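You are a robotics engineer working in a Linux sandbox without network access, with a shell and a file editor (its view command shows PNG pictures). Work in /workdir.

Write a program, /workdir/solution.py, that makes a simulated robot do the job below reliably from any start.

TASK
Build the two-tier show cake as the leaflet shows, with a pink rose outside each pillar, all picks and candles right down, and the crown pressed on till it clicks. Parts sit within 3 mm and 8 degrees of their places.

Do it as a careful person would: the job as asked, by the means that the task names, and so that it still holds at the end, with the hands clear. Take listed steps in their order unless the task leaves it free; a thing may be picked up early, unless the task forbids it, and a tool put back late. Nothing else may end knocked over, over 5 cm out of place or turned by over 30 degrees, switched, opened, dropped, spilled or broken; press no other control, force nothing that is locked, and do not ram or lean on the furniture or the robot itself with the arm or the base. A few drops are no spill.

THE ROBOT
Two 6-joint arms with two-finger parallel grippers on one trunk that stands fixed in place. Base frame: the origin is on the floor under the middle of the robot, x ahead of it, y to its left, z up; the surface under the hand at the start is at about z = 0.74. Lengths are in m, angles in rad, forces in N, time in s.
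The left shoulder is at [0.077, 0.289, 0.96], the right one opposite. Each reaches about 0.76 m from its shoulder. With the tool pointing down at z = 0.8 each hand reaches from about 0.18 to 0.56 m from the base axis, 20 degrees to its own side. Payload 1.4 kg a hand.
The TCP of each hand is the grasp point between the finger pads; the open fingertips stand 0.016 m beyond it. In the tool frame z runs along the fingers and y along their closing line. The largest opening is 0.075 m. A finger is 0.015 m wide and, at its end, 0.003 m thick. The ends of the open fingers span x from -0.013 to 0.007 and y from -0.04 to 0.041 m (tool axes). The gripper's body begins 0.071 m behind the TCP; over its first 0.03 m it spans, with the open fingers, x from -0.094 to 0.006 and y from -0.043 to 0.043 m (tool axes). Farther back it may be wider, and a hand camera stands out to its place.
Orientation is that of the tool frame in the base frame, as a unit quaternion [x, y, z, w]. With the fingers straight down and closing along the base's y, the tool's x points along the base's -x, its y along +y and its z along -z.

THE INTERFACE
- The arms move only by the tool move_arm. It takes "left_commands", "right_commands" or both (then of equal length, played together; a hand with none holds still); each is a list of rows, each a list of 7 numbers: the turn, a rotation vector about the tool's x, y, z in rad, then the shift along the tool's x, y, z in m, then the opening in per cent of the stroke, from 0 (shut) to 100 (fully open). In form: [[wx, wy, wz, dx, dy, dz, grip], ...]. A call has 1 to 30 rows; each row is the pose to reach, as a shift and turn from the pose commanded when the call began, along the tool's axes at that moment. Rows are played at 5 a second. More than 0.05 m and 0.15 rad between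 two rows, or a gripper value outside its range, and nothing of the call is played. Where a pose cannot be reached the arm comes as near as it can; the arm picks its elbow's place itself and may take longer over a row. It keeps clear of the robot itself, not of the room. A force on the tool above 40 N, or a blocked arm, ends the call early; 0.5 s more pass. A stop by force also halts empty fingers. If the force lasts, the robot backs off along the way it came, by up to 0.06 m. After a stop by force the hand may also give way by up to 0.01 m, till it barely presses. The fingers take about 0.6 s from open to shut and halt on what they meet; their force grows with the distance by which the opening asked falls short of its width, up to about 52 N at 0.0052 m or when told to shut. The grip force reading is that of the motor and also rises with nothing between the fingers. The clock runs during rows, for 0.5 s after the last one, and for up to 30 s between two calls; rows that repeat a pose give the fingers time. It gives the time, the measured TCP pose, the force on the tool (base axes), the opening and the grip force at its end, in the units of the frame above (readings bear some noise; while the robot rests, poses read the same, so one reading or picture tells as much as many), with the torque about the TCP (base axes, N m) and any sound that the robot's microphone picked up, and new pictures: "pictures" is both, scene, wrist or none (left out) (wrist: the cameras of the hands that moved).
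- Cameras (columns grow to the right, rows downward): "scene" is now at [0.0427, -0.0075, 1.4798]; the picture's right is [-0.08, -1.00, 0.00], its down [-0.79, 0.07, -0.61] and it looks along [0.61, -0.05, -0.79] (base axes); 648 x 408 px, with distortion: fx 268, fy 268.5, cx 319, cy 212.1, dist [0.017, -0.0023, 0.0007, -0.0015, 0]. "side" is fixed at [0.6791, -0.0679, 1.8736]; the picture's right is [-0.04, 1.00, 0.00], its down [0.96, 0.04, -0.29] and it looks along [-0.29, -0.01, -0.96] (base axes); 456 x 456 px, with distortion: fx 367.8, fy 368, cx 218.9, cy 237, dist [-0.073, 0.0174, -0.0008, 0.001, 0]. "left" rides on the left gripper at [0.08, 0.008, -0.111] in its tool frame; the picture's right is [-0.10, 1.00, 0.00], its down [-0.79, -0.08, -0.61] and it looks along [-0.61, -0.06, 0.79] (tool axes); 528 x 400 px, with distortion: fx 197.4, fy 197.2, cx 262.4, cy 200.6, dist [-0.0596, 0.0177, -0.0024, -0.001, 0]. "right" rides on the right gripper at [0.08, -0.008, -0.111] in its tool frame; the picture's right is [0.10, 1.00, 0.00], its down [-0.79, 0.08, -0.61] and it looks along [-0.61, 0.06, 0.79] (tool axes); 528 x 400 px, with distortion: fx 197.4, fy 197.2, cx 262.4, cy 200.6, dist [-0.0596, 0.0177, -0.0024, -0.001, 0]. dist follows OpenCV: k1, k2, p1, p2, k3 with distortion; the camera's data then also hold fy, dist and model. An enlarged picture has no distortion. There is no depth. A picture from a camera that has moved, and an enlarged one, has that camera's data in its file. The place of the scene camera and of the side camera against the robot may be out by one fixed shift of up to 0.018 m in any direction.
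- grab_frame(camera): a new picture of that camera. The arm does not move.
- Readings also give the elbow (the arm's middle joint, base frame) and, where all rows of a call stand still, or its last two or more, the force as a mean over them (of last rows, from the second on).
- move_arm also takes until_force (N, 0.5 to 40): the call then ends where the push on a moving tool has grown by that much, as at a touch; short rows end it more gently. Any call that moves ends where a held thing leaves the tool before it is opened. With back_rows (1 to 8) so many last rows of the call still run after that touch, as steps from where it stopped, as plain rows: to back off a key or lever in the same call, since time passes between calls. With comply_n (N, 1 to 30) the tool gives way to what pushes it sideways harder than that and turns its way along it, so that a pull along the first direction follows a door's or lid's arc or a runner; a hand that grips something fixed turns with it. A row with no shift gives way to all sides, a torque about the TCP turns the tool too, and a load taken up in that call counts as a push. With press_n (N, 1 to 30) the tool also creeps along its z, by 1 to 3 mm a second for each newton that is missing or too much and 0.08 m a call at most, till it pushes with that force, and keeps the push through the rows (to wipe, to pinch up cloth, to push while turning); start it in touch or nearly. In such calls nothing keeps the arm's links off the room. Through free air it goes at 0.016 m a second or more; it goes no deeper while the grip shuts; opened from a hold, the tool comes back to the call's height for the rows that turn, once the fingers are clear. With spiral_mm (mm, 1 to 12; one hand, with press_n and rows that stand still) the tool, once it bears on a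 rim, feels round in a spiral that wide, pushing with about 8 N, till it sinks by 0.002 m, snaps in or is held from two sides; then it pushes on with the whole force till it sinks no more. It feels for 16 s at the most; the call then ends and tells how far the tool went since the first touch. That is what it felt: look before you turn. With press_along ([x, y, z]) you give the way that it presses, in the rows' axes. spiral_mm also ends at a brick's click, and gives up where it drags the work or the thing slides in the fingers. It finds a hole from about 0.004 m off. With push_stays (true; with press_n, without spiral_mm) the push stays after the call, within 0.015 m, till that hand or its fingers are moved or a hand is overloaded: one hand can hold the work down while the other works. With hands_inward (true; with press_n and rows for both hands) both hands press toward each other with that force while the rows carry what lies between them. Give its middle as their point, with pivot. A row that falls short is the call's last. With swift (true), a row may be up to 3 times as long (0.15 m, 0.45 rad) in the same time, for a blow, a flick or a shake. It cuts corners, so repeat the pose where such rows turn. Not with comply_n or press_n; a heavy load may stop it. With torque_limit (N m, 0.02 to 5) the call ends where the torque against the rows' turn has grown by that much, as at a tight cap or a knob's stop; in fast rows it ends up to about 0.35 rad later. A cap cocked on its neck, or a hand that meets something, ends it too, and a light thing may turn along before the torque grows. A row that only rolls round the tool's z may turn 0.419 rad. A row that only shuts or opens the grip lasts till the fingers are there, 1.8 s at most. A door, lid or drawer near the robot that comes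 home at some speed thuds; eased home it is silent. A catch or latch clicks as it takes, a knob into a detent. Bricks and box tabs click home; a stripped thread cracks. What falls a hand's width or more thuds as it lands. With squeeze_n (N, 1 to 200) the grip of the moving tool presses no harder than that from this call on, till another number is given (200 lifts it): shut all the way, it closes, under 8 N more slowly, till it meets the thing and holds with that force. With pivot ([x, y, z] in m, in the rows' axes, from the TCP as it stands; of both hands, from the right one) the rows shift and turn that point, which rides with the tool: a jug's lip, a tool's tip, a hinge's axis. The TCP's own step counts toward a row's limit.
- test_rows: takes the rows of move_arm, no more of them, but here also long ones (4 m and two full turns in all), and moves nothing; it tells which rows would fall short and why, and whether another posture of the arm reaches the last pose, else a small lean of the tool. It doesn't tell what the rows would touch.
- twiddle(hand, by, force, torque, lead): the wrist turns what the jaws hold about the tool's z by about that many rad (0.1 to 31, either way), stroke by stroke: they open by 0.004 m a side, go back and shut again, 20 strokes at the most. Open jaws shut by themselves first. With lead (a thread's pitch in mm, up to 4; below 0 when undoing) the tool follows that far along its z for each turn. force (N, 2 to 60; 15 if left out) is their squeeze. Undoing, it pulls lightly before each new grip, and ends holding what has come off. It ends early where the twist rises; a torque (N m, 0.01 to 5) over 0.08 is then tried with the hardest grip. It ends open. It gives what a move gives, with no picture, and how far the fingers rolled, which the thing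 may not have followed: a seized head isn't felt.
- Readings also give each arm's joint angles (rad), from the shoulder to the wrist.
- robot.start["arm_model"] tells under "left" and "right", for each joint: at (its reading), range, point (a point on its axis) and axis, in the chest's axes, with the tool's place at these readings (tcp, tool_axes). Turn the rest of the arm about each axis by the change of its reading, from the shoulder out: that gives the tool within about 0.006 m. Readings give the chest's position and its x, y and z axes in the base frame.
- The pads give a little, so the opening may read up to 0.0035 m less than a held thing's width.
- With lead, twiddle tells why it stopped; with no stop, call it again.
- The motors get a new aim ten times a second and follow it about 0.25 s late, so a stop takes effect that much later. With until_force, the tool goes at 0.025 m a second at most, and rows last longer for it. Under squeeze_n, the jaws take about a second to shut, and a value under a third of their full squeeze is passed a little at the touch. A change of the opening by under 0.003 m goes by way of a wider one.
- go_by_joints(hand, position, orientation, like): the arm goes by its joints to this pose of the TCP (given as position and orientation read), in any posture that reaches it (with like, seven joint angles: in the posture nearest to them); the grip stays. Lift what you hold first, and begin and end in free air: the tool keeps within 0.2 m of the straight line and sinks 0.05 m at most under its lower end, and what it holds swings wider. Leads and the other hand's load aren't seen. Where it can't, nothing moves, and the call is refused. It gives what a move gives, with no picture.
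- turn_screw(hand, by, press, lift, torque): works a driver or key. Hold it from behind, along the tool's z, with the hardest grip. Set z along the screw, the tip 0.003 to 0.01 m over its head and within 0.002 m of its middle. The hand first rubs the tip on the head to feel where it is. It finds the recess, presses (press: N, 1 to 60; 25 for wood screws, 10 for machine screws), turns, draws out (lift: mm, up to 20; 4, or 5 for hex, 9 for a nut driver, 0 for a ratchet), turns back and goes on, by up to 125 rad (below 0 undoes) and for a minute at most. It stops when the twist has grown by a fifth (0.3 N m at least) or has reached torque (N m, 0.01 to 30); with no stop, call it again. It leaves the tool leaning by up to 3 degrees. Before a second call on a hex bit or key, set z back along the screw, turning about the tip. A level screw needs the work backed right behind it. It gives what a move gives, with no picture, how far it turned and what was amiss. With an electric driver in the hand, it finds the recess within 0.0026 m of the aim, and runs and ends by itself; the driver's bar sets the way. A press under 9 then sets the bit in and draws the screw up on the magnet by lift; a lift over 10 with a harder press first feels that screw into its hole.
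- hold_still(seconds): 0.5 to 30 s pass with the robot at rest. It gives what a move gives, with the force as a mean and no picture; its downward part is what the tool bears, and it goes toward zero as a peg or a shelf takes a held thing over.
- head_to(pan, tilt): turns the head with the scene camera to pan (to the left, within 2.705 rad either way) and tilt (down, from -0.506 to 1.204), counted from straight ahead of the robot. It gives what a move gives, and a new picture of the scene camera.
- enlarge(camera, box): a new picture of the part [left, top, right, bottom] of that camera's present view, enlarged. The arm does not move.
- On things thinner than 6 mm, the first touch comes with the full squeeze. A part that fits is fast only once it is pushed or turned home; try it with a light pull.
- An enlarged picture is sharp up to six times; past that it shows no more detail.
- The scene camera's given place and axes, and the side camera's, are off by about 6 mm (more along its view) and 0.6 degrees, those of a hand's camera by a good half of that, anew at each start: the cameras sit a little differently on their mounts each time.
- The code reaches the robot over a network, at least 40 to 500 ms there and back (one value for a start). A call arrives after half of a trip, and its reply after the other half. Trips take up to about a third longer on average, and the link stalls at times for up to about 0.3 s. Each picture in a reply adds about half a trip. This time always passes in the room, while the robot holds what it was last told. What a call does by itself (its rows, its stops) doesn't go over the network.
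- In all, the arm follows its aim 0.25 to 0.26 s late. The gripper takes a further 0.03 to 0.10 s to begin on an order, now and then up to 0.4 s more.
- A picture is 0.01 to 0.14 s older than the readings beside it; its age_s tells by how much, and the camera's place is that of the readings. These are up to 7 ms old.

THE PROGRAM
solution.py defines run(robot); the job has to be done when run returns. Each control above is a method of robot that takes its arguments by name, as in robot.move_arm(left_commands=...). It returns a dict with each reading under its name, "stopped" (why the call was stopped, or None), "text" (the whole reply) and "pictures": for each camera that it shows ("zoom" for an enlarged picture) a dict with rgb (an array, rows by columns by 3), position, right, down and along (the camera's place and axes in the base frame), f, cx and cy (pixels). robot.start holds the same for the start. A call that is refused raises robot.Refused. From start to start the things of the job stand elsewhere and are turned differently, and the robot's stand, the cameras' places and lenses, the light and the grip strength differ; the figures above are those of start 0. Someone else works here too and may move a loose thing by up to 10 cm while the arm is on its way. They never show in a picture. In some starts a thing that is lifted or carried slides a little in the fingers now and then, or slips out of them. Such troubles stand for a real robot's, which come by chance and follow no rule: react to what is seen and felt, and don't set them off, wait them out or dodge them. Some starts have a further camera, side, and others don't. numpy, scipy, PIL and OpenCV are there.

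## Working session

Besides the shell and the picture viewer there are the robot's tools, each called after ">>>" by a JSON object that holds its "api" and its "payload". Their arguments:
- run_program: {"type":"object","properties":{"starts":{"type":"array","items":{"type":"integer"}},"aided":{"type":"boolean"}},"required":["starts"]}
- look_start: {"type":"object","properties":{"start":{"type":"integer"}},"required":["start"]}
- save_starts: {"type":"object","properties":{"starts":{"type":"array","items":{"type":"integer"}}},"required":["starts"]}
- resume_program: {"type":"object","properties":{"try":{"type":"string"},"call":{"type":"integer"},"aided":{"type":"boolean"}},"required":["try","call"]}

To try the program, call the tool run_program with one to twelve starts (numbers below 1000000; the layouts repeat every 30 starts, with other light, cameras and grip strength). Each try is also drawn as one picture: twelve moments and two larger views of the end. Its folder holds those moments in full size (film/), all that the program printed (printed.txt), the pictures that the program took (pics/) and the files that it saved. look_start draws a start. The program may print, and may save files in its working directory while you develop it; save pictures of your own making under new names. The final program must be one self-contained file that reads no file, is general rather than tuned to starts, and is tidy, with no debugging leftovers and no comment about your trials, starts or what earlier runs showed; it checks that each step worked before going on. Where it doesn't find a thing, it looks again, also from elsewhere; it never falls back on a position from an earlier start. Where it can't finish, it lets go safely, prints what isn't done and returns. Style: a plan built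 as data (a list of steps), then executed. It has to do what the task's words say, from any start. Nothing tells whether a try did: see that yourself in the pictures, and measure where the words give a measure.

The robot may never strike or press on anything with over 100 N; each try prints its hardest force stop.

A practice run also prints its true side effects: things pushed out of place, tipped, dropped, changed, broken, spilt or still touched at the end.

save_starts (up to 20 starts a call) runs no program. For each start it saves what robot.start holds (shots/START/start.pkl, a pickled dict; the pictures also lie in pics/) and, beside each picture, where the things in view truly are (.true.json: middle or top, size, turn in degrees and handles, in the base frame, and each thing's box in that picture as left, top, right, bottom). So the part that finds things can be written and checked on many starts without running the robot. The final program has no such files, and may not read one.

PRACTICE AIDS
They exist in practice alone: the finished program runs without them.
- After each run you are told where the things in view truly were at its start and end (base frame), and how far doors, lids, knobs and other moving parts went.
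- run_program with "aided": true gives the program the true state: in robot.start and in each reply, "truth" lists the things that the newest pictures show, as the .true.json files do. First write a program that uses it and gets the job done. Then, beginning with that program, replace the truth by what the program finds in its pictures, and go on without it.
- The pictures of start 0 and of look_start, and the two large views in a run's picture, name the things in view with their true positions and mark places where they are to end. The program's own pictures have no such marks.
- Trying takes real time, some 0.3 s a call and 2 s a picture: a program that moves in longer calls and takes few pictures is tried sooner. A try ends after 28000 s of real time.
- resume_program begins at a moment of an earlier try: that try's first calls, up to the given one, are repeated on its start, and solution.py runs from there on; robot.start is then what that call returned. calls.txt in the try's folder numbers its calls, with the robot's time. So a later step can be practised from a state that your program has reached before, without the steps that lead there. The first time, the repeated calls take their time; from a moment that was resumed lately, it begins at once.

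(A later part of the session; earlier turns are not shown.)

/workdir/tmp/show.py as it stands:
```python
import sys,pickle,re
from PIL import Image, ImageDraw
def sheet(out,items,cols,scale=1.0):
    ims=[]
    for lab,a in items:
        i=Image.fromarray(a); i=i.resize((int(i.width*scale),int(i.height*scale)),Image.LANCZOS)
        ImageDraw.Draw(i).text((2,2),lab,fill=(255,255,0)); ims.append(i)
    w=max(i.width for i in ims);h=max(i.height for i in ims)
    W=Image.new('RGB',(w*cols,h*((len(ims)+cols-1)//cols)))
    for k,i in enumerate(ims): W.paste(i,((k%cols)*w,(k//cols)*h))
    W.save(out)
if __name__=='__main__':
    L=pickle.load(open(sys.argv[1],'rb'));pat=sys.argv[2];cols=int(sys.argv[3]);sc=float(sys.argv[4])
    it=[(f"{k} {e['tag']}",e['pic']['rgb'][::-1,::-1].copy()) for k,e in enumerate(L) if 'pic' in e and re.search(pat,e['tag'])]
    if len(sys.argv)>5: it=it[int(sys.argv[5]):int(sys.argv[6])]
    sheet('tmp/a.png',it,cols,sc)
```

```bash
cd /workdir; R=$(ls -d runs/* | tail -1); echo $R; cut -c1-260 $R/printed.txt | grep -v "^(np" | tail -75;  python3 tmp/show.py $R/log.pkl '^(?!cal|tips)' 4 0.9
```

```text
runs/009_start0
tips [ 65.9747 156.5    456.6364 122.5   ] shift [0.405  1.2915 0.4065] [-0.0558 -0.667   0.054   0.6457]
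left t 30.8 true [0.4163 0.0412 0.8627] err [-0.9  0.3 -3.3] dq [-0.4  8.1 -0.5  0.5 -4.1 -5.8] F [ 1.  -0.7 -0.1] w 0.0753 0.0 []
left t 34.2 true [0.4172 0.0396 0.8673] err [-0.  -1.3  1.3] dq [ 4.  -4.3  2.4 -5.4  5.8  7.8] F [-1.7  0.7 -0.8] w 0.0753 0.1 []
left t 36.8 true [ 0.4858 -0.0087  0.8749] err [-0.2  0.3 -1.1] dq [-0.7  2.5 -1.6  3.  -1.9 -1.4] F [1.2 0.4 0.2] w 0.0753 0.1 []
flaws [-0.9353 -0.5182 -0.2621  1.1122 -1.7945 -0.9376] [1.0477 1.6925 1.0186 0.0849] [ 0.0912 -0.0337  0.1693] cake [-0.0006 -0.0006  0.0043] lash [ 0.0241 -0.0675 -0.0211  0.0573 -0.0085] res [ 0.2  0.2  0.9  0.4 -1.1 -0.4 -0.4  0.8 -1.3  1.1  0.6 -1.  -0.4 
left t 38.3 true [ 0.4861 -0.0088  0.9064] err [ 0.2  0.2 -3.6] dq [-3.1  7.2  1.  -3.4 -9.  -1.7] F [ 4.7 -2.1 -0.6] w 0.0753 0.1 []
left t 40.8 true [0.547  0.228  0.9122] err [ 0.  -1.   2.2] dq [-0.2 -1.7 -6.3  7.5 -7.1 -2.5] F [-1.8 -0.7 -1.8] w 0.0412 0.1 []
left t 44.4 true [0.5474 0.2277 0.8186] err [ 0.4 -1.4  1.7] dq [ 2.2 -2.7 -1.7  1.6 -1.1  0. ] F [-0.4 -0.6 -0.6] w 0.0412 0.1 []
left t 47.2 true [0.5477 0.2284 0.8186] err [ 0.7 -0.7  1.7] dq [ 0.5 -2.1 -2.7  2.  -1.5  0.6] F [-0.6 -0.1  0.5] w 0.0197 20.2 []
left t 50.6 true [0.5454 0.2296 0.8634] err [-1.6  0.6 -3.7] dq [ 0.4  6.   1.2  3.4  3.2 -0.6] F [-0.8 -0.8 -0.1] w 0.0197 19.8 []
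left t 51.6 true [0.5465 0.2304 0.9204] err [-0.5  1.4 -4.6] dq [-1.6  7.8  3.2 -1.9  2.8 -0.4] F [ 4.4 -1.7 -1.1] w 0.0197 19.8 []
left t 54.0 true [ 0.5265 -0.0081  0.927 ] err [-0.8  2.2  2. ] dq [ -1.6 -15.5  21.2 -10.4   2.5  -0.3] F [-3.9  3.5 -2.1] w 0.0197 19.6 []
left t 56.7 true [ 0.527  -0.0104  0.8801] err [-0.3 -0.2 -0.9] dq [ 0.4  0.9  1.5 -1.4 -0.9 -0.5] F [ 0.2  0.7 -0.8] w 0.0197 20.3 []
left t 59.3 true [ 0.5286 -0.0113  0.8522] err [ 1.2 -1.1  5.3] dq [ 0.1 -9.4  1.  -4.1 -1.  -0.1] F [-4.9  3.1  0. ] w 0.0197 20.2 []
left t 61.1 true [ 0.5281 -0.0117  0.8525] err [ 0.7 -1.5  5.6] dq [  2.  -10.1   0.6  -2.5   2.    0.7] F [-1.2  0.4 -0.7] w 0.0419 0.1 []
TRUTH [([0.531, 0.344, 0.785], 0, [0.748, 0.822]), ([0.539, 0.287, 0.785], 0, [0.748, 0.822]), ([0.529, -0.01, 0.815], 0, [0.778, 0.852])]
left t 62.8 true [ 0.5263 -0.0093  0.89  ] err [-1.   0.9 -5.1] dq [-0.8  5.6  6.6 -2.7 -1.9 -0.6] F [-3.1  2.6 -0.7] w 0.0419 0.1 []
left t 63.6 true [ 0.5272 -0.0099  0.9048] err [-0.1  0.2 -5.2] dq [-0.5  8.5  2.6 -3.5 -1.2 -0.6] F [-0.1  0.6 -0.7] w 0.0419 0.0 []
left t 66.4 true [0.5389 0.2858 0.9081] err [-0.1 -1.2 -1.9] dq [ 2.4  6.2 -4.2  4.2  1.1  4.4] F [-1.7 -0.6  0.6] w 0.0419 0.1 []
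left t 70.0 true [0.5391 0.2861 0.8175] err [ 0.1 -0.9  0.5] dq [ 1.6 -1.2  0.1  0.2 -1.1 -2.1] F [-0.3 -0.3  0. ] w 0.0419 0.1 []
left t 73.0 true [0.5391 0.2861 0.8175] err [ 0.1 -0.9  0.5] dq [ 1.7 -1.2  0.   0.2 -0.4 -0.2] F [0.1 0.2 0.6] w 0.0205 19.8 []
left t 76.5 true [0.5382 0.2866 0.8646] err [-0.8 -0.4 -2.4] dq [ 1.4  3.4  3.3 -2.7  1.8  1. ] F [ 0.7  0.6 -0.5] w 0.0205 20.6 []
left t 77.5 true [0.5381 0.2868 0.921 ] err [-0.9 -0.2 -4. ] dq [ 0.1  3.1  9.9 -8.7 -0.8  0.6] F [ 0.1 -1.  -0.7] w 0.0205 19.4 []
left t 80.5 true [ 0.4639 -0.0455  0.9267] err [-0.   0.3  1.7] dq [  0.3  -9.9  13.1 -12.2   3.5   5.8] F [ 2.  -1.7  0.6] w 0.0205 20.2 []
left t 83.1 true [ 0.4636 -0.0457  0.8818] err [-0.4  0.   0.8] dq [ 1.9 -1.4 -1.3  3.4  4.6 -0.8] F [-0.5  1.3 -0.6] w 0.0205 20.2 []
left t 85.7 true [ 0.4658 -0.0479  0.8528] err [ 1.8 -2.1  5.9] dq [ 0.6 -7.9 -4.4 -2.8 -0.1  1.7] F [ 3.8 -2.5 -0.1] w 0.0205 20.2 []
left t 87.6 true [ 0.4651 -0.0478  0.852 ] err [ 1.1 -2.   5.1] dq [ 1.1 -7.7 -2.3 -3.2 -1.1  0.6] F [ 0.1 -0.1  1.2] w 0.0415 0.1 []
TRUTH [([0.531, 0.344, 0.785], 0, [0.748, 0.822]), ([0.465, -0.045, 0.815], 0, [0.778, 0.852]), ([0.529, -0.01, 0.815], 0, [0.778, 0.852])]
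left t 89.1 true [ 0.4621 -0.0463  0.8895] err [-1.8 -0.6 -5.6] dq [ 2.9  8.9  3.7 -2.8 -0.4  0.8] F [-3.8  3.7 -1.1] w 0.0415 0.1 []
left t 90.0 true [ 0.4632 -0.0456  0.9042] err [-0.6  0.1 -5.8] dq [-0.3  7.6  7.8 -8.2 -2.8  0.3] F [-0.3  0.4 -1.2] w 0.0415 0.2 []
left t 93.4 true [0.5315 0.3434 0.9113] err [ 0.5 -0.7  1.3] dq [ 1.3 -1.2 -2.9  2.1 -0.5 -0.7] F [-4.2  0.5 -0.4] w 0.0415 0.1 []
left t 97.0 true [0.5313 0.3431 0.8171] err [ 0.3 -0.9  0.1] dq [ 1.   1.  -2.9  3.  -2.4 -0.3] F [0.1 0.1 0.2] w 0.0415 0.2 []
left t 100.2 true [0.5313 0.3431 0.8171] err [ 0.3 -0.9  0.1] dq [ 1.9  1.  -2.9  2.9 -0.  -0.2] F [-1.1 -0.6  0. ] w 0.0208 16.2 []
left t 103.6 true [0.5302 0.3434 0.8645] err [-0.8 -0.6 -2.5] dq [ 0.2  4.8  0.8  0.5 -2.2  0.9] F [ 0.4  0.1 -0.7] w 0.0204 20.4 []
left t 104.6 true [0.5295 0.3437 0.9207] err [-1.5 -0.3 -4.3] dq [ 0.2  4.6  7.1 -2.8 -0.3  0.2] F [-0.5 -0.5 -2. ] w 0.0204 20.5 []
left t 107.5 true [0.465  0.027  0.9262] err [0.1 0.  1.2] dq [ 0.3 -5.   5.1 -5.9  2.6  4.9] F [-2.7  2.   0.7] w 0.0204 20.3 []
left t 110.1 true [0.4643 0.0272 0.8799] err [-0.5  0.2 -1.1] dq [ 0.9  2.8 -1.7  3.9  2.7  2.3] F [-0.3  0.9 -0.5] w 0.0204 20.4 []
left t 112.7 true [0.4664 0.0249 0.8523] err [ 1.5 -2.1  5.4] dq [ 1.4 -7.2 -6.6  2.2  0.1  4.2] F [0.7 0.5 0.2] w 0.0205 19.4 []
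left t 114.5 true [0.4657 0.0256 0.8515] err [ 0.8 -1.4  4.6] dq [ 0.7 -8.1 -2.5  1.  -1.5  2. ] F [-1.1  0.1 -0.1] w 0.0416 0.1 []
TRUTH [([0.466, 0.028, 0.815], 0, [0.778, 0.852]), ([0.465, -0.045, 0.815], 0, [0.778, 0.852]), ([0.529, -0.01, 0.815], 0, [0.778, 0.852])]
left t 116.1 true [0.4637 0.0265 0.8906] err [-1.1 -0.5 -4.5] dq [ 1.   8.6  1.8 -2.1 -2.5  2.7] F [-0.3  0.3 -0.6] w 0.0416 0.1 []
left t 116.9 true [0.4643 0.0273 0.9059] err [-0.5  0.3 -4.1] dq [-1.2  7.8  1.5 -0.9 -3.8  0.9] F [ 0.1  1.  -2.6] w 0.0416 0.0 []
left t 118.9 true [0.4896 0.2204 0.9074] err [-0.3 -0.6 -2.6] dq [ 2.7  7.9 -3.   3.5  3.2 -1.4] F [ 2.3 -0.9 -0.2] w 0.0454 0.0 []
left t 121.8 true [0.4894 0.2204 0.8423] err [-0.6 -0.6 -0.7] dq [ 2.4  0.3  2.4 -1.6  2.9  2.2] F [ 0.3 -0.3 -0.4] w 0.0454 0.0 []
left t 124.9 true [0.4905 0.2202 0.7986] err [ 0.5 -0.8  0.7] dq [ 1.6 -1.2  0.4 -2.7  0.3  0.1] F [ 0.4 -0.9  0.4] w 0.0454 0.0 []
left t 127.9 true [0.4903 0.2203 0.7982] err [ 0.3 -0.7  0.3] dq [ 1.5 -0.7  1.8 -4.6  0.9  1.9] F [-0.2 -0.5 -0.2] w 0.0283 19.4 []
left t 131.3 true [0.4888 0.2209 0.8462] err [-1.2 -0.1 -1.8] dq [ 2.   4.2 -1.7  5.8  4.   1.9] F [0.5 0.1 0. ] w 0.0283 20.2 []
TRUTH [([0.367, 0.262, 0.774], 0, [0.748, 0.8]), ([0.375, 0.205, 0.774], 0, [0.748, 0.8]), ([0.424, 0.27, 0.774], 0, [0.748, 0.8]), ([0.432, 0.213, 0.774], 0, [0.748, 0.8]), ([0.481, 0.279, 0.774], 0, [0.748, 0.8]), ([0.488, 0.222, 0.823], 3, [0.796, 0.849])]
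left t 132.9 true [0.4892 0.221  0.9209] err [-0.8  0.  -4.2] dq [ 0.3 11.3 -3.8  6.9 -0.1 -0.4] F [-0.3 -0.1 -0.9] w 0.0283 20.0 []
Traceback (most recent call last):
  File "solution.py", line 243, in run
    try: run2(robot)
         ~~~~^^^^^^^
  File "solution.py", line 267, in run2
    L.go([*h[:2],0.905 if rose else 0.925],facing(L.azimuth(h),lean))
    ~~~~^^^^^^^^^^^^^^^^^^^^^^^^^^^^^^^^^^^^^^^^^^^^^^^^^^^^^^^^^^^^^
  File "solution.py", line 176, in go
    q = self.joints_for(*self.goal)
  File "solution.py", line 145, in joints_for
    return q - self.bend(q - self.bend(q))
                             ~~~~~~~~~^^^
  File "solution.py", line 135, in bend
    return f[:6] + np.r_[0, f[6:10], 0] * self.chain.weight(q)
                                          ~~~~~~~~~~~~~~~~~^^^
  File "solution.py", line 53, in weight
    p, R, axes, pts = self.walk(q)
                      ~~~~~~~~~^^^
  File "solution.py", line 32, in walk
    for axis, point, angle in zip(self.axes, self.points, q - self.at):
                                                          ~~^~~~~~~~~
TypeError: unsupported operand type(s) for -: 'NoneType' and 'float'
```

View /workdir/tmp/a.png

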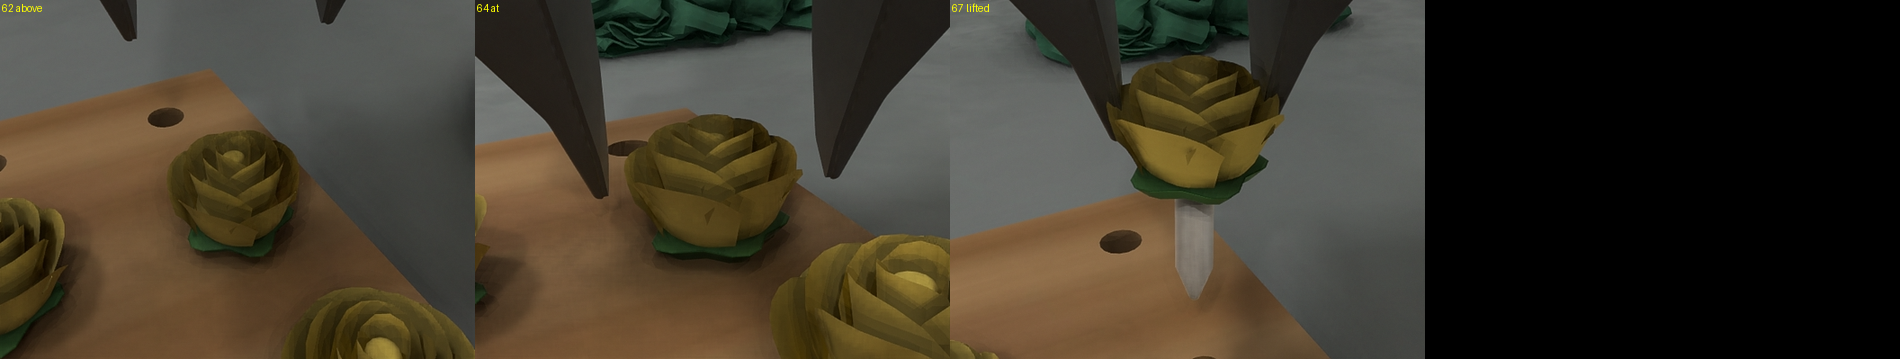

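```bash
cd /workdir; ls; ls dev tmp runs; cat dev/core.py
```

```text
dev
pics
runs
shots
solution.py
start0
tmp
dev:
base.py
core.py
e1.py
e2.py
e3.py
e4.py
e5.py
e6.py

runs:
003_start0
004_start0
005_start0
005_start7
006_start0
007_start0
008_start0
009_start0

tmp:
a.png
b.png
fit.py
geo.py
kin.py
mont.py
pnp.py
scenes0.png
scenes1.png
scenes2.png
show.py
sides.png
tab.py
import pickle
import cv2
import numpy as np
from scipy.optimize import least_squares
from scipy.spatial.transform import Rotation
np.set_printoptions(precision=4,suppress=True,linewidth=200)
LOG=[]
def dump(name='log.pkl'): pickle.dump(LOG,open(name,'wb'))
UP = np.array([0.0, 0.0, 1.0])
TABLE = 0.74
def spin(v): return cv2.Rodrigues(np.asarray(v, float).reshape(3,1))[0]
def unspin(R): return Rotation.from_matrix(R).as_rotvec()
def unit(v): return np.asarray(v, float) / np.linalg.norm(v)
def facing(yaw, lean):
    return spin(UP * yaw) @ spin([0, np.pi - lean, 0])
def ring(radius, count, start=0.0):
    a = start + np.arange(count) * 2 * np.pi / count
    return radius * np.c_[np.cos(a), np.sin(a), 0 * a]

class Chain:
    JOINTS = [0, 1, 3, 4, 5, 6]
    def __init__(self, start, hand):
        m = start["arm_model"][hand]
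        chest = np.array(start["chest position"])
        self.at, self.limits, points, axes = (np.array(m[k], float)[self.JOINTS] for k in ("at", "range", "point", "axis"))
        self.points = points + chest
        self.axes = axes / np.linalg.norm(axes, axis=1)[:, None]
        self.tcp = np.array(m["tcp"]) + chest
        self.turn = Rotation.from_matrix(np.array(m["tool_axes"]).T).as_matrix()
    def walk(self, q):
        R, t, axes, points = np.eye(3), np.zeros(3), [], []
        for axis, point, angle in zip(self.axes, self.points, q - self.at):
            axes.append(R @ axis); points.append(R @ point + t)
            r = spin(axis * angle)
            t, R = t + R @ (point - r @ point), R @ r
        return R @ self.tcp + t, R @ self.turn, np.array(axes), np.array(points)
    def pose(self, q): return self.walk(q)[:2]
    def jacobian(self, q, point=None):
        p, _, axes, points = self.walk(q)
        return np.vstack([np.cross(axes, (p if point is None else point) - points).T, axes.T])
    def solve(self, p, R, q=None, margin=-0.05):
        q = self.at.copy() if q is None else q.copy()
        w = np.array([1, 1, 1, 0.2, 0.2, 0.2])
        for _ in range(50):
            here, turn, axes, points = self.walk(q)
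            e = w * np.r_[p - here, unspin(R @ turn.T)]
            if np.linalg.norm(e) < 1e-5: return q
            J = w[:, None] * np.vstack([np.cross(axes, here - points).T, axes.T])
            step = np.linalg.solve(J.T @ J + 1e-5 * np.eye(6), J.T @ e)
            q = np.clip(q + step * min(1, 0.4 / np.abs(step).max()), self.limits[:, 0] + margin, self.limits[:, 1] - margin)
        return None
    def weight(self, q):
        p, R, axes, pts = self.walk(q)
        mass = np.array([0, 1.0, 0.9, 0.4, 0.4, 0.8])
        mid = np.array([pts[0], (pts[1] + pts[2]) / 2, (pts[2] + pts[3]) / 2, pts[4], pts[5], p + R @ [-0.044, 0, -0.09]])
        return np.array([axes[j] @ np.cross(mass[j:] @ (mid[j:] - pts[j]), -9.81 * UP) for j in range(6)])

class View:
    def __init__(self, pic, R=None, t=None):
        self.rgb = pic["rgb"]; self.f = pic["f"]; self.c = np.array([pic["cx"], pic["cy"]])
        self.R = Rotation.from_matrix(np.array([pic["right"], pic["down"], pic["along"]]).T).as_matrix() if R is None else R
        self.t = np.array(pic["position"], float) if t is None else t
        self.pic=pic
    def moved(self, x): return View(self.pic, spin(x[:3]) @ self.R, self.t + x[3:6])
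    def project(self, X):
        Y = (np.asarray(X) - self.t) @ self.R
        return Y[..., :2] / np.maximum(Y[..., 2:], 1e-3) * self.f + self.c
    def rays(self, uv):
        uv = (np.asarray(uv, float) - self.c) / self.f
        return np.concatenate([uv, np.ones(uv.shape[:-1] + (1,))], -1) @ self.R.T
    def on_level(self, uv, z):
        d = self.rays(uv)
        return self.t + d * (z - self.t[2]) / d[..., 2:]
    def discs(self, centres, radii):
        uv = self.project(centres[:, None] + radii[:, None, None] * ring(1, 12))
        nxt = np.roll(uv, -1, 1)
        cr = uv[..., 0] * nxt[..., 1] - uv[..., 1] * nxt[..., 0]
        area=cr.sum(1)+1e-9
        return ((uv + nxt) * cr[..., None]).sum(1) / (3 * area)[:, None], np.abs(area) / 2 / 0.955

def dark_spots(view):
    g = view.rgb.astype(np.float32).mean(2)
    bg = cv2.morphologyEx(cv2.GaussianBlur(g, (0, 0), 1), cv2.MORPH_CLOSE, np.ones((61, 61), np.uint8))
    n, labels, stats, mids = cv2.connectedComponentsWithStats(((g < 0.68 * bg) & (bg > 70)).astype(np.uint8))
    out = []
    for i in range(1, n):
        x, y, w, h, a = stats[i]
        if a < 12 or x == 0 or y == 0 or x + w == g.shape[1] or y + h == g.shape[0]: continue
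        ys, xs = np.nonzero(labels[y:y+h, x:x+w] == i)
        if abs(a / (4 * np.pi * np.sqrt(np.linalg.det(np.cov(xs, ys) + np.eye(2) / 12))) - 1) < 0.03:
            out.append([*mids[i], a])
    return np.array(out).reshape(-1, 3)
LOWER_HOLES = np.vstack([ring(0.042, 3), ring(0.085, 9)])
LOWER_RADII = np.r_[[0.0059] * 3, [0.0044] * 9]
def locate(view, P, rad, prior=(0.05,0.01), tries=30):
    B = dark_spots(view); best=None; rng=np.random.default_rng(0)
    if len(B)<3: return None
    for k in range(tries):
        x=np.r_[rng.normal(0,prior[0]*.6,3),rng.normal(0,prior[1]*.6,3)]*(k>0)
        for th in [60,30,10,3]:
            uv,ar=view.moved(x).discs(P,rad)
            D=np.linalg.norm(uv[:,None]-B[None,:,:2],axis=2);j=D.argmin(1)
            ok=(D.min(1)<th)&(D.argmin(0)[j]==np.arange(len(P)))&(np.abs(np.log(ar/B[j,2]))<0.7)
            if ok.sum()<3: break
            s=least_squares(lambda x:np.r_[(view.moved(x).discs(P[ok],rad[ok])[0]-B[j[ok],:2]).ravel(),0.15*x[:3]/prior[0],0.15*x[3:]/prior[1]],x,method='lm');x=s.x
        else:
            rms=np.sqrt(np.mean(s.fun[:-6]**2));sc=ok.sum()-rms
            if best is None or sc>best[0]: best=(sc,x,int(ok.sum()),rms)
            if ok.sum()>=min(7,len(B)) and rms<0.5: break
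    return best

class Arm:
    def __init__(self, robot, hand):
        self.robot, self.hand = robot, hand
        self.chain = Chain(robot.start, hand)
        self.side = 1 if hand == "left" else -1
        self.read(robot.start)
        self.aim = self.q.copy()
        self.grip = 100 if self.width>0.07 else 0
        self.lens = robot.start["pictures"].get(hand)
        r = unit([-0.1 * self.side, 1, 0]); 
        st=pickle.load(open('/dev/null','rb')) if False else None
        if self.lens is not None:
            cam = View(self.lens)
            self.cam_R, self.cam_t = self.R.T @ cam.R, self.R.T @ (cam.t - self.p)
        self.cam_shift = np.zeros(3)
        self.flaws = np.zeros(13)
    def read(self, r):
        h = self.hand; self.r = r
        self.p = np.array(r[h + "_position"]); self.R = Rotation.from_quat(r[h + "_orientation"]).as_matrix()
        self.q = self.chain.solve(self.p, self.R, np.array(r[h + "_joint angles"])[Chain.JOINTS])
        self.width = r[h + "_gripper_width"]; self.force = np.array(r[h + "_ft_force"])
    def bend(self, q, flaws=None):
        f = self.flaws if flaws is None else flaws
        return f[:6] + np.r_[0, f[6:10], 0] * self.chain.weight(q)
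    def true(self, q=None):
        q = self.q if q is None else q
        return self.chain.pose(q + self.bend(q))
    def camera(self, q, flaws=None):
        f = self.flaws if flaws is None else flaws
        p, R = self.chain.pose(q + self.bend(q, f))
        return R @ spin(f[10:13]) @ self.cam_R, p + R @ (self.cam_t + self.cam_shift)
    def joints_for(self, p, R):
        q = self.chain.solve(p, R, self.q)
        return q - self.bend(q - self.bend(q))
    def azimuth(self, p):
        d = p - self.chain.points[0]
        return np.arctan2(d[1], d[0])
    def play(self, qs, grip=None, quiet=False, **kw):
        self.grip = self.grip if grip is None else grip
        p0, R0 = self.chain.pose(self.aim)
        rows = []
        for q in qs:
            p, R = self.chain.pose(q)
            rows.append([*map(float, unspin(R0.T @ R)), *map(float, R0.T @ (p - p0)), float(self.grip)])
        self.read(self.robot.move_arm(**{self.hand + "_commands": rows}, **kw))
        self.aim = qs[-1].copy()
        r=self.r
        extra=[l for l in r['text'].split('\n') if not l.startswith(('left_','right_','chest','head','time','left joints','right joints'))]
        p,R=self.chain.pose(self.aim)
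        LOG.append(dict(tag='move',hand=self.hand,aim=self.aim.copy(),q=self.q.copy(),r={k:v for k,v in r.items() if k not in('pictures','truth')}))
        if not quiet: print(self.hand,'t',r['time'],'true',self.true()[0],'err',((self.p-p)*1e3).round(1),'dq',((self.q-self.aim)*1e3).round(1),'F',self.force,'w',self.width,r[self.hand+'_finger_force'],extra)
        if r['stopped'] or 'out of reach' in r['text']: self.aim=self.q.copy()
    def line(self, q, step=0.03):
        (p0, R0), (p1, R1) = self.chain.pose(self.aim), self.chain.pose(q)
        w = unspin(R1 @ R0.T)
        n = int(max(1, np.ceil(np.linalg.norm(p1 - p0) / step), np.ceil(np.linalg.norm(w) / 0.11)))
        qs=[]
        for k in range(1,n+1):
            qq=self.chain.solve(p0+(p1-p0)*k/n, spin(w*k/n)@R0, qs[-1] if qs else self.aim)
            qs.append(qq if qq is not None else self.aim+(q-self.aim)*k/n)
        return qs
    def go(self, p, R=None, grip=None, step=0.03, settle=False, hold=0, **kw):
        R = self.goal[1] if R is None else R
        self.goal = (np.array(p, float), R)
        q = self.joints_for(*self.goal)
        qs = self.line(q, step)
        if settle:
            a=np.array([0.004,0.010,-0.008,0.012,0.02,0.02])
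            qs += [q + a * (-0.72) ** k for k in range(7)] + [q]
        self.play(qs + [q] * hold, grip, **kw)
    def look(self, tag, box=None, points=None, pad=10):
        if points is not None:
            R, t = self.camera(self.q)
            uv = View(self.lens, R, t).project(np.array(points))
            box = np.r_[uv.min(0) - pad, uv.max(0) + pad]
        H, W = self.lens["rgb"].shape[:2]
        box = [int(v) for v in np.clip(box, 0, [W, H, W, H])]
        r = self.robot.enlarge(camera=self.hand, box=box); pic=r["pictures"]["zoom"]
        raw = View(pic); R = raw.R @ self.cam_R.T
        q = self.chain.solve(raw.t - R @ self.cam_t, R, self.q)
        view = View(pic, *self.camera(q)); view.q = q
        LOG.append(dict(tag=tag,hand=self.hand,pic=pic,R=view.R,t=view.t,q=q,tool=self.true(q),truth=r.get('truth'),width=self.width))
        return view

def fingertips(views):
    g=np.max([v.rgb.astype(np.float32).mean(2) for v in views],0)
    return g
TIP=np.array([0.005,0.0012,0.016])
def find_tips(arm, view):
    g=cv2.GaussianBlur(view.rgb.astype(np.float32).mean(2),(0,0),0.7)
    local=View(view.pic,arm.cam_R,arm.cam_t)
    dark,bright=np.percentile(g,3),np.percentile(g,60)
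    m=(g<(dark+bright)/2).astype(np.uint8)
    n,l,st,ce=cv2.connectedComponentsWithStats(m)
    tips=[]
    for i in range(1,n):
        if st[i,1]+st[i,3]==g.shape[0] and st[i,4]>2000:
            ys,xs=np.nonzero(l==i);top=ys.min();sel=ys<top+0.0012*view.f/0.148
            tips.append([xs[sel].mean(),top-0.5])
    tips=np.array(sorted(tips));assert len(tips)==2,tips
    X=np.array([TIP*[1,-1,1]-[0,arm.width/2,0],TIP+[0,arm.width/2,0]])
    s=least_squares(lambda x:(View(view.pic,arm.cam_R,arm.cam_t+x).project(X)-tips).ravel(),np.zeros(3))
    print('tips',tips.ravel(),'shift',s.x*1e3,s.fun)
    return s.x
def calibrate(arm, centre, yaw):
    obs=[]
    P=LOWER_HOLES@spin(UP*yaw).T+centre
    az=arm.azimuth(centre);out=np.array([np.cos(az),np.sin(az),0])
    for k,(back,up,dy,lean) in enumerate([(0.04,0.11,0,35),(0.085,0.05,0,15),(0.085,0.06,0.6,18),(0.085,0.06,-0.6,18),(0.0,0.07,0,45)]):
        arm.go(centre-back*out+up*UP,facing(az+dy,np.radians(lean)),hold=2)
        v=arm.look('cal',points=centre+ring(0.1,12))
        b=locate(v,P,LOWER_RADII);print(b)
        t=v.moved(b[1]);obs.append((v.q,t.R,t.t))
        if k==1:
            arm.cam_shift=find_tips(arm,arm.look('tips',box=[192,140,332,246]))
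    sig=np.r_[[0.02]*6,[0.001]*4,[0.005]*3,0.003,0.003,0.02,[0.0026]*len(obs)]
    mean=np.zeros(len(sig));mean[6:9]=0.0007
    def f(z):
        G=spin(UP*z[15]);res=[]
        for k,(q,R,t) in enumerate(obs):
            Rm,tm=arm.camera(q+np.eye(6)[0]*z[16+k],z[:13])
            res+=[unspin(Rm@(G@R).T)/0.001,(tm-(G@(t-centre)+centre+[z[13],z[14],0]))/0.0003]
        return np.r_[np.ravel(res),(z-mean)/sig]
    s=least_squares(f,mean.copy(),x_scale=sig);arm.flaws=s.x[:13]
    print('flaws',np.degrees(s.x[:6]),s.x[6:10]*1e3,np.degrees(s.x[10:13]),'cake',s.x[13:16],'lash',np.degrees(s.x[16:]),'res',s.fun[:6*len(obs)].round(1))
    return centre+[s.x[13],s.x[14],0],yaw+s.x[15]
def truth(robot,name): return [t for t in robot.start['truth'] if name in t['name']]
def show_truth(arm,name,k):
    t=[t for t in arm.robot.grab_frame(camera='side')['truth'] if name in t['name']]
    print('TRUTH',[(x['centre'],x['tilt'],x['foot_top_z']) for x in t])
```

```bash
cd /workdir; cat dev/e6.py; cat tmp/show.py; cat tmp/mont.py
```

```text
def run(robot):
  try: run2(robot)
  finally: dump()
def run2(robot):
    L=Arm(robot,'left');R=Arm(robot,'right')
    tr=truth(robot,'lower')[0];c=np.array([*tr['centre'][:2],0.806]);yaw=np.radians(tr['yaw']+90)
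    L.go([0.25,0.47,1.0],facing(0,0))
    c2,y2=calibrate(R,c,yaw)
    R.go(R.goal[0]+[-.05,-.03,.05]);R.go([0.3,-0.33,0.98],facing(0,0.2))
    L.go([0.4,0.15,0.97],facing(-0.4,0.5))
    c1,y1=calibrate(L,c,yaw)
    H=LOWER_HOLES@spin(UP*y1).T+c1
    for name,k,zg,hole,lean,op in [('pillar',2,0.817,0,35,55),('pillar',1,0.817,2,35,55),('pillar',0,0.817,1,35,55),('yellow',5,0.798,11,35,60),('pink',2,0.801,3,35,60)]:
        t=np.array([*truth(robot,name)[k]['centre'][:2],zg]);lean=np.radians(lean)
        L.go([*L.goal[0][:2],0.91])
        L.go([*t[:2],0.91],facing(L.azimuth(t),lean),grip=op)
        rose=name!='pillar'
        if rose: L.go(t+UP*0.045,settle=True);L.look('above',points=[t+UP*.02,t-UP*.04],pad=25)
        L.go(t,step=0.015,settle=True)
        if rose: L.look('at',box=[218,130,306,230])
        L.go(t,grip=0,hold=5,squeeze_n=20)
        L.go(t+UP*0.05,step=0.01,settle=True)
        if rose: L.look('lifted',box=[218,115,306,215]);show_truth(L,name,k)
        h=H[hole]+UP*(zg-0.748)
        L.go([*t[:2],0.925])
        L.go([*h[:2],0.905 if rose else 0.925],facing(L.azimuth(h),lean))
        L.go(h+UP*0.006,settle=True)
        if rose: L.look('hover',box=[218,100,306,200]);show_truth(L,name,k)
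        L.go(h-UP*0.028,step=0.004,hold=1)
        if rose: L.look('in',box=[218,115,306,215]);show_truth(L,name,k)
        L.go(L.goal[0],grip=op,hold=4)
        if rose: L.look('released',box=[218,115,306,215])
        show_truth(L,name,k)
        L.go(h+UP*0.02,step=0.015)
    L.go([0.42,0.1,0.95]);L.go([0.40,0.06,0.94],facing(-1.1,np.radians(50)),grip=100)
    u=truth(robot,'upper')[0];t=np.array([*u['centre'][:2],0.84]);lean=np.radians(40)
    R.go(t+UP*0.08,facing(R.azimuth(t),lean),grip=50);R.go(t+UP*.04,settle=True);R.look('uabove',points=t-UP*0.03+ring(.066,8))
    R.go(t,step=0.015,settle=True);R.look('uat',points=np.vstack([t-UP*0.03+ring(.05,8),t+UP*.02]))
    R.go(t,grip=0,hold=5,squeeze_n=200)
    R.go(t+UP*0.05,step=0.01,settle=True);R.look('ulift',points=np.vstack([R.true()[0]-UP*0.03+ring(.05,8),R.true()[0]+UP*.02]));show_truth(R,'upper',0)
    R.go([0.5,-0.25,0.97]);R.go([0.5,-0.19,1.0],settle=True);show_truth(R,'upper',0)
    p=R.true()[0];L.look('under',points=np.vstack([p-UP*0.09+ring(.07,8),p+UP*.02]))
    R.look('uhigh',points=np.vstack([p-UP*0.03+ring(.05,8),p+UP*.02]))
    R.look('uwide',box=[0,0,528,400])
    r=robot.enlarge(camera='scene',box=[360,180,480,300]);LOG.append(dict(tag='scene',pic=r['pictures']['zoom']))
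import sys,pickle,re
from PIL import Image, ImageDraw
def sheet(out,items,cols,scale=1.0):
    ims=[]
    for lab,a in items:
        i=Image.fromarray(a); i=i.resize((int(i.width*scale),int(i.height*scale)),Image.LANCZOS)
        ImageDraw.Draw(i).text((2,2),lab,fill=(255,255,0)); ims.append(i)
    w=max(i.width for i in ims);h=max(i.height for i in ims)
    W=Image.new('RGB',(w*cols,h*((len(ims)+cols-1)//cols)))
    for k,i in enumerate(ims): W.paste(i,((k%cols)*w,(k//cols)*h))
    W.save(out)
if __name__=='__main__':
    L=pickle.load(open(sys.argv[1],'rb'));pat=sys.argv[2];cols=int(sys.argv[3]);sc=float(sys.argv[4])
    it=[(f"{k} {e['tag']}",e['pic']['rgb'][::-1,::-1].copy()) for k,e in enumerate(L) if 'pic' in e and re.search(pat,e['tag'])]
    if len(sys.argv)>5: it=it[int(sys.argv[5]):int(sys.argv[6])]
    sheet('tmp/a.png',it,cols,sc)
import sys
from PIL import Image, ImageDraw
def mont(out,files,cols,scale=1.0,label=True):
    ims=[Image.open(f).convert('RGB') for f in files]
    ims=[i.resize((int(i.width*scale),int(i.height*scale)),Image.LANCZOS) for i in ims]
    w=max(i.width for i in ims);h=max(i.height for i in ims)
    W=Image.new('RGB',(w*cols,h*((len(ims)+cols-1)//cols)))
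    for k,i in enumerate(ims):
        if label: ImageDraw.Draw(i).text((2,2),files[k].split('/')[-1],fill=(255,255,0))
        W.paste(i,((k%cols)*w,(k//cols)*h))
    W.save(out)
if __name__=='__main__':
    mont(sys.argv[1],sys.argv[4:],int(sys.argv[2]),float(sys.argv[3]))
```

View /workdir/start0/pics/000_scene.png

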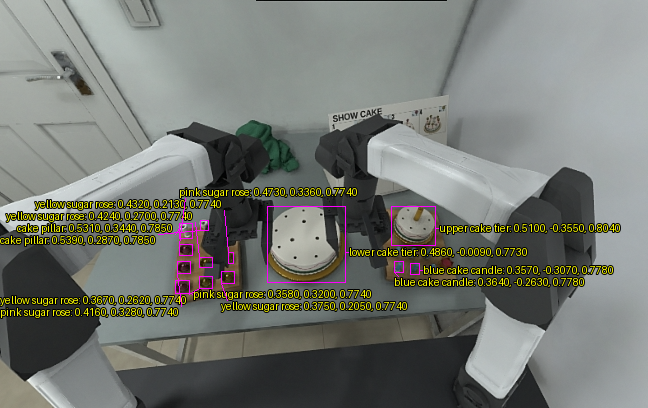

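```bash
cd /workdir; sed -i "s/('yellow',5,0.798,11,35,60)/('yellow',5,0.798,11,42,60)/" dev/e6.py; cat dev/core.py dev/e6.py > solution.py; cat shots/0/pics/*side.true.json 2>/dev/null | head -c 3000; ls shots/0 shots/0/pics; sed -n 1,200p runs/009_start0/calls.txt | cut -c1-100 | tail -15
```

```text
{"time_s": 0.0, "things": [{"name": "lower cake tier", "centre": [0.486, -0.009, 0.773], "size": [0.25, 0.25, 0.066], "yaw": -91.0, "tilt": 0, "foot_top_z": [0.74, 0.806], "box": [199, 249, 280, 331]}, {"name": "pink sugar rose", "centre": [0.358, 0.32, 0.774], "size": [0.03, 0.03, 0.052], "yaw": -82.0, "tilt": 0, "foot_top_z": [0.748, 0.8], "box": [342, 243, 354, 254]}, {"name": "yellow sugar rose", "centre": [0.367, 0.262, 0.774], "size": [0.03, 0.03, 0.052], "yaw": -82.0, "tilt": 0, "foot_top_z": [0.748, 0.799], "box": [324, 245, 336, 255]}, {"name": "yellow sugar rose", "centre": [0.375, 0.205, 0.774], "size": [0.03, 0.03, 0.052], "yaw": -82.0, "tilt": 0, "foot_top_z": [0.748, 0.8], "box": [306, 247, 317, 257]}, {"name": "pink sugar rose", "centre": [0.416, 0.328, 0.774], "size": [0.03, 0.03, 0.052], "yaw": -82.0, "tilt": 0, "foot_top_z": [0.748, 0.799], "box": [346, 261, 358, 272]}, {"name": "yellow sugar rose", "centre": [0.424, 0.27, 0.774], "size": [0.03, 0.03, 0.052], "yaw": -82.0, "tilt": 0, "foot_top_z": [0.748, 0.799], "box": [328, 263, 339, 275]}, {"name": "yellow sugar rose", "centre": [0.432, 0.213, 0.774], "size": [0.03, 0.03, 0.052], "yaw": -82.0, "tilt": 0, "foot_top_z": [0.748, 0.799], "box": [309, 265, 320, 276]}, {"name": "pink sugar rose", "centre": [0.473, 0.336, 0.774], "size": [0.03, 0.03, 0.052], "yaw": -82.0, "tilt": 0, "foot_top_z": [0.748, 0.799], "box": [350, 280, 362, 291]}, {"name": "yellow sugar rose", "centre": [0.481, 0.279, 0.774], "size":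 [0.03, 0.03, 0.052], "yaw": -82.0, "tilt": 0, "foot_top_z": [0.748, 0.799], "box": [331, 282, 343, 294]}, {"name": "yellow sugar rose", "centre": [0.49, 0.221, 0.774], "size": [0.03, 0.03, 0.052], "yaw": -82.0, "tilt": 0, "foot_top_z": [0.748, 0.799], "box": [312, 284, 324, 296]}, {"name": "cake pillar", "centre": [0.531, 0.344, 0.785], "size": [0.022, 0.022, 0.074], "yaw": -82.0, "tilt": 0, "foot_top_z": [0.748, 0.822], "box": [355, 300, 368, 309]}, {"name": "cake pillar", "centre": [0.539, 0.287, 0.785], "size": [0.022, 0.022, 0.074], "yaw": -82.0, "tilt": 0, "foot_top_z": [0.748, 0.822], "box": [336, 302, 349, 312]}, {"name": "cake pillar", "centre": [0.547, 0.229, 0.785], "size": [0.022, 0.022, 0.074], "yaw": -82.0, "tilt": 0, "foot_top_z": [0.748, 0.822], "box": [317, 304, 329, 314]}, {"name": "upper cake tier", "centre": [0.51, -0.355, 0.804], "size": [0.132, 0.132, 0.112], "yaw": -100.0, "tilt": 0, "foot_top_z": [0.748, 0.86], "box": [103, 269, 147, 313]}, {"name": "blue cake candle", "centre": [0.364, -0.263, 0.778], "size": [0.016, 0.016, 0.061], "yaw": -100.0, "tilt": 0, "foot_top_z": [0.748, 0.809], "box": [156, 240, 162, 248]}, {"name": "blue cake candle", "centre": [0.357, -0.307, 0.778], "size": [0.016, 0.016, 0.061], "yaw": -100.0, "tilt": 0, "foot_top_z": [0.748, 0.809], "box": [142, 237, 148, 245]}]}shots/0:
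pics
start.pkl

shots/0/pics:
000_left.json
000_left.png
000_left.true.json
000_right.json
000_right.png
000_right.true.json
000_scene.json
000_scene.png
000_scene.true.json
000_side.json
000_side.png
000_side.true.json
59 112.7 s move_arm
60 114.5 s move_arm
61 114.6 s grab_frame
62 116.1 s move_arm
63 116.9 s move_arm
64 118.9 s move_arm
65 121.8 s move_arm
66 121.9 s enlarge
67 124.9 s move_arm
68 125.0 s enlarge
69 127.9 s move_arm
70 131.3 s move_arm
71 131.4 s enlarge
72 131.6 s grab_frame
73 132.9 s move_arm
```

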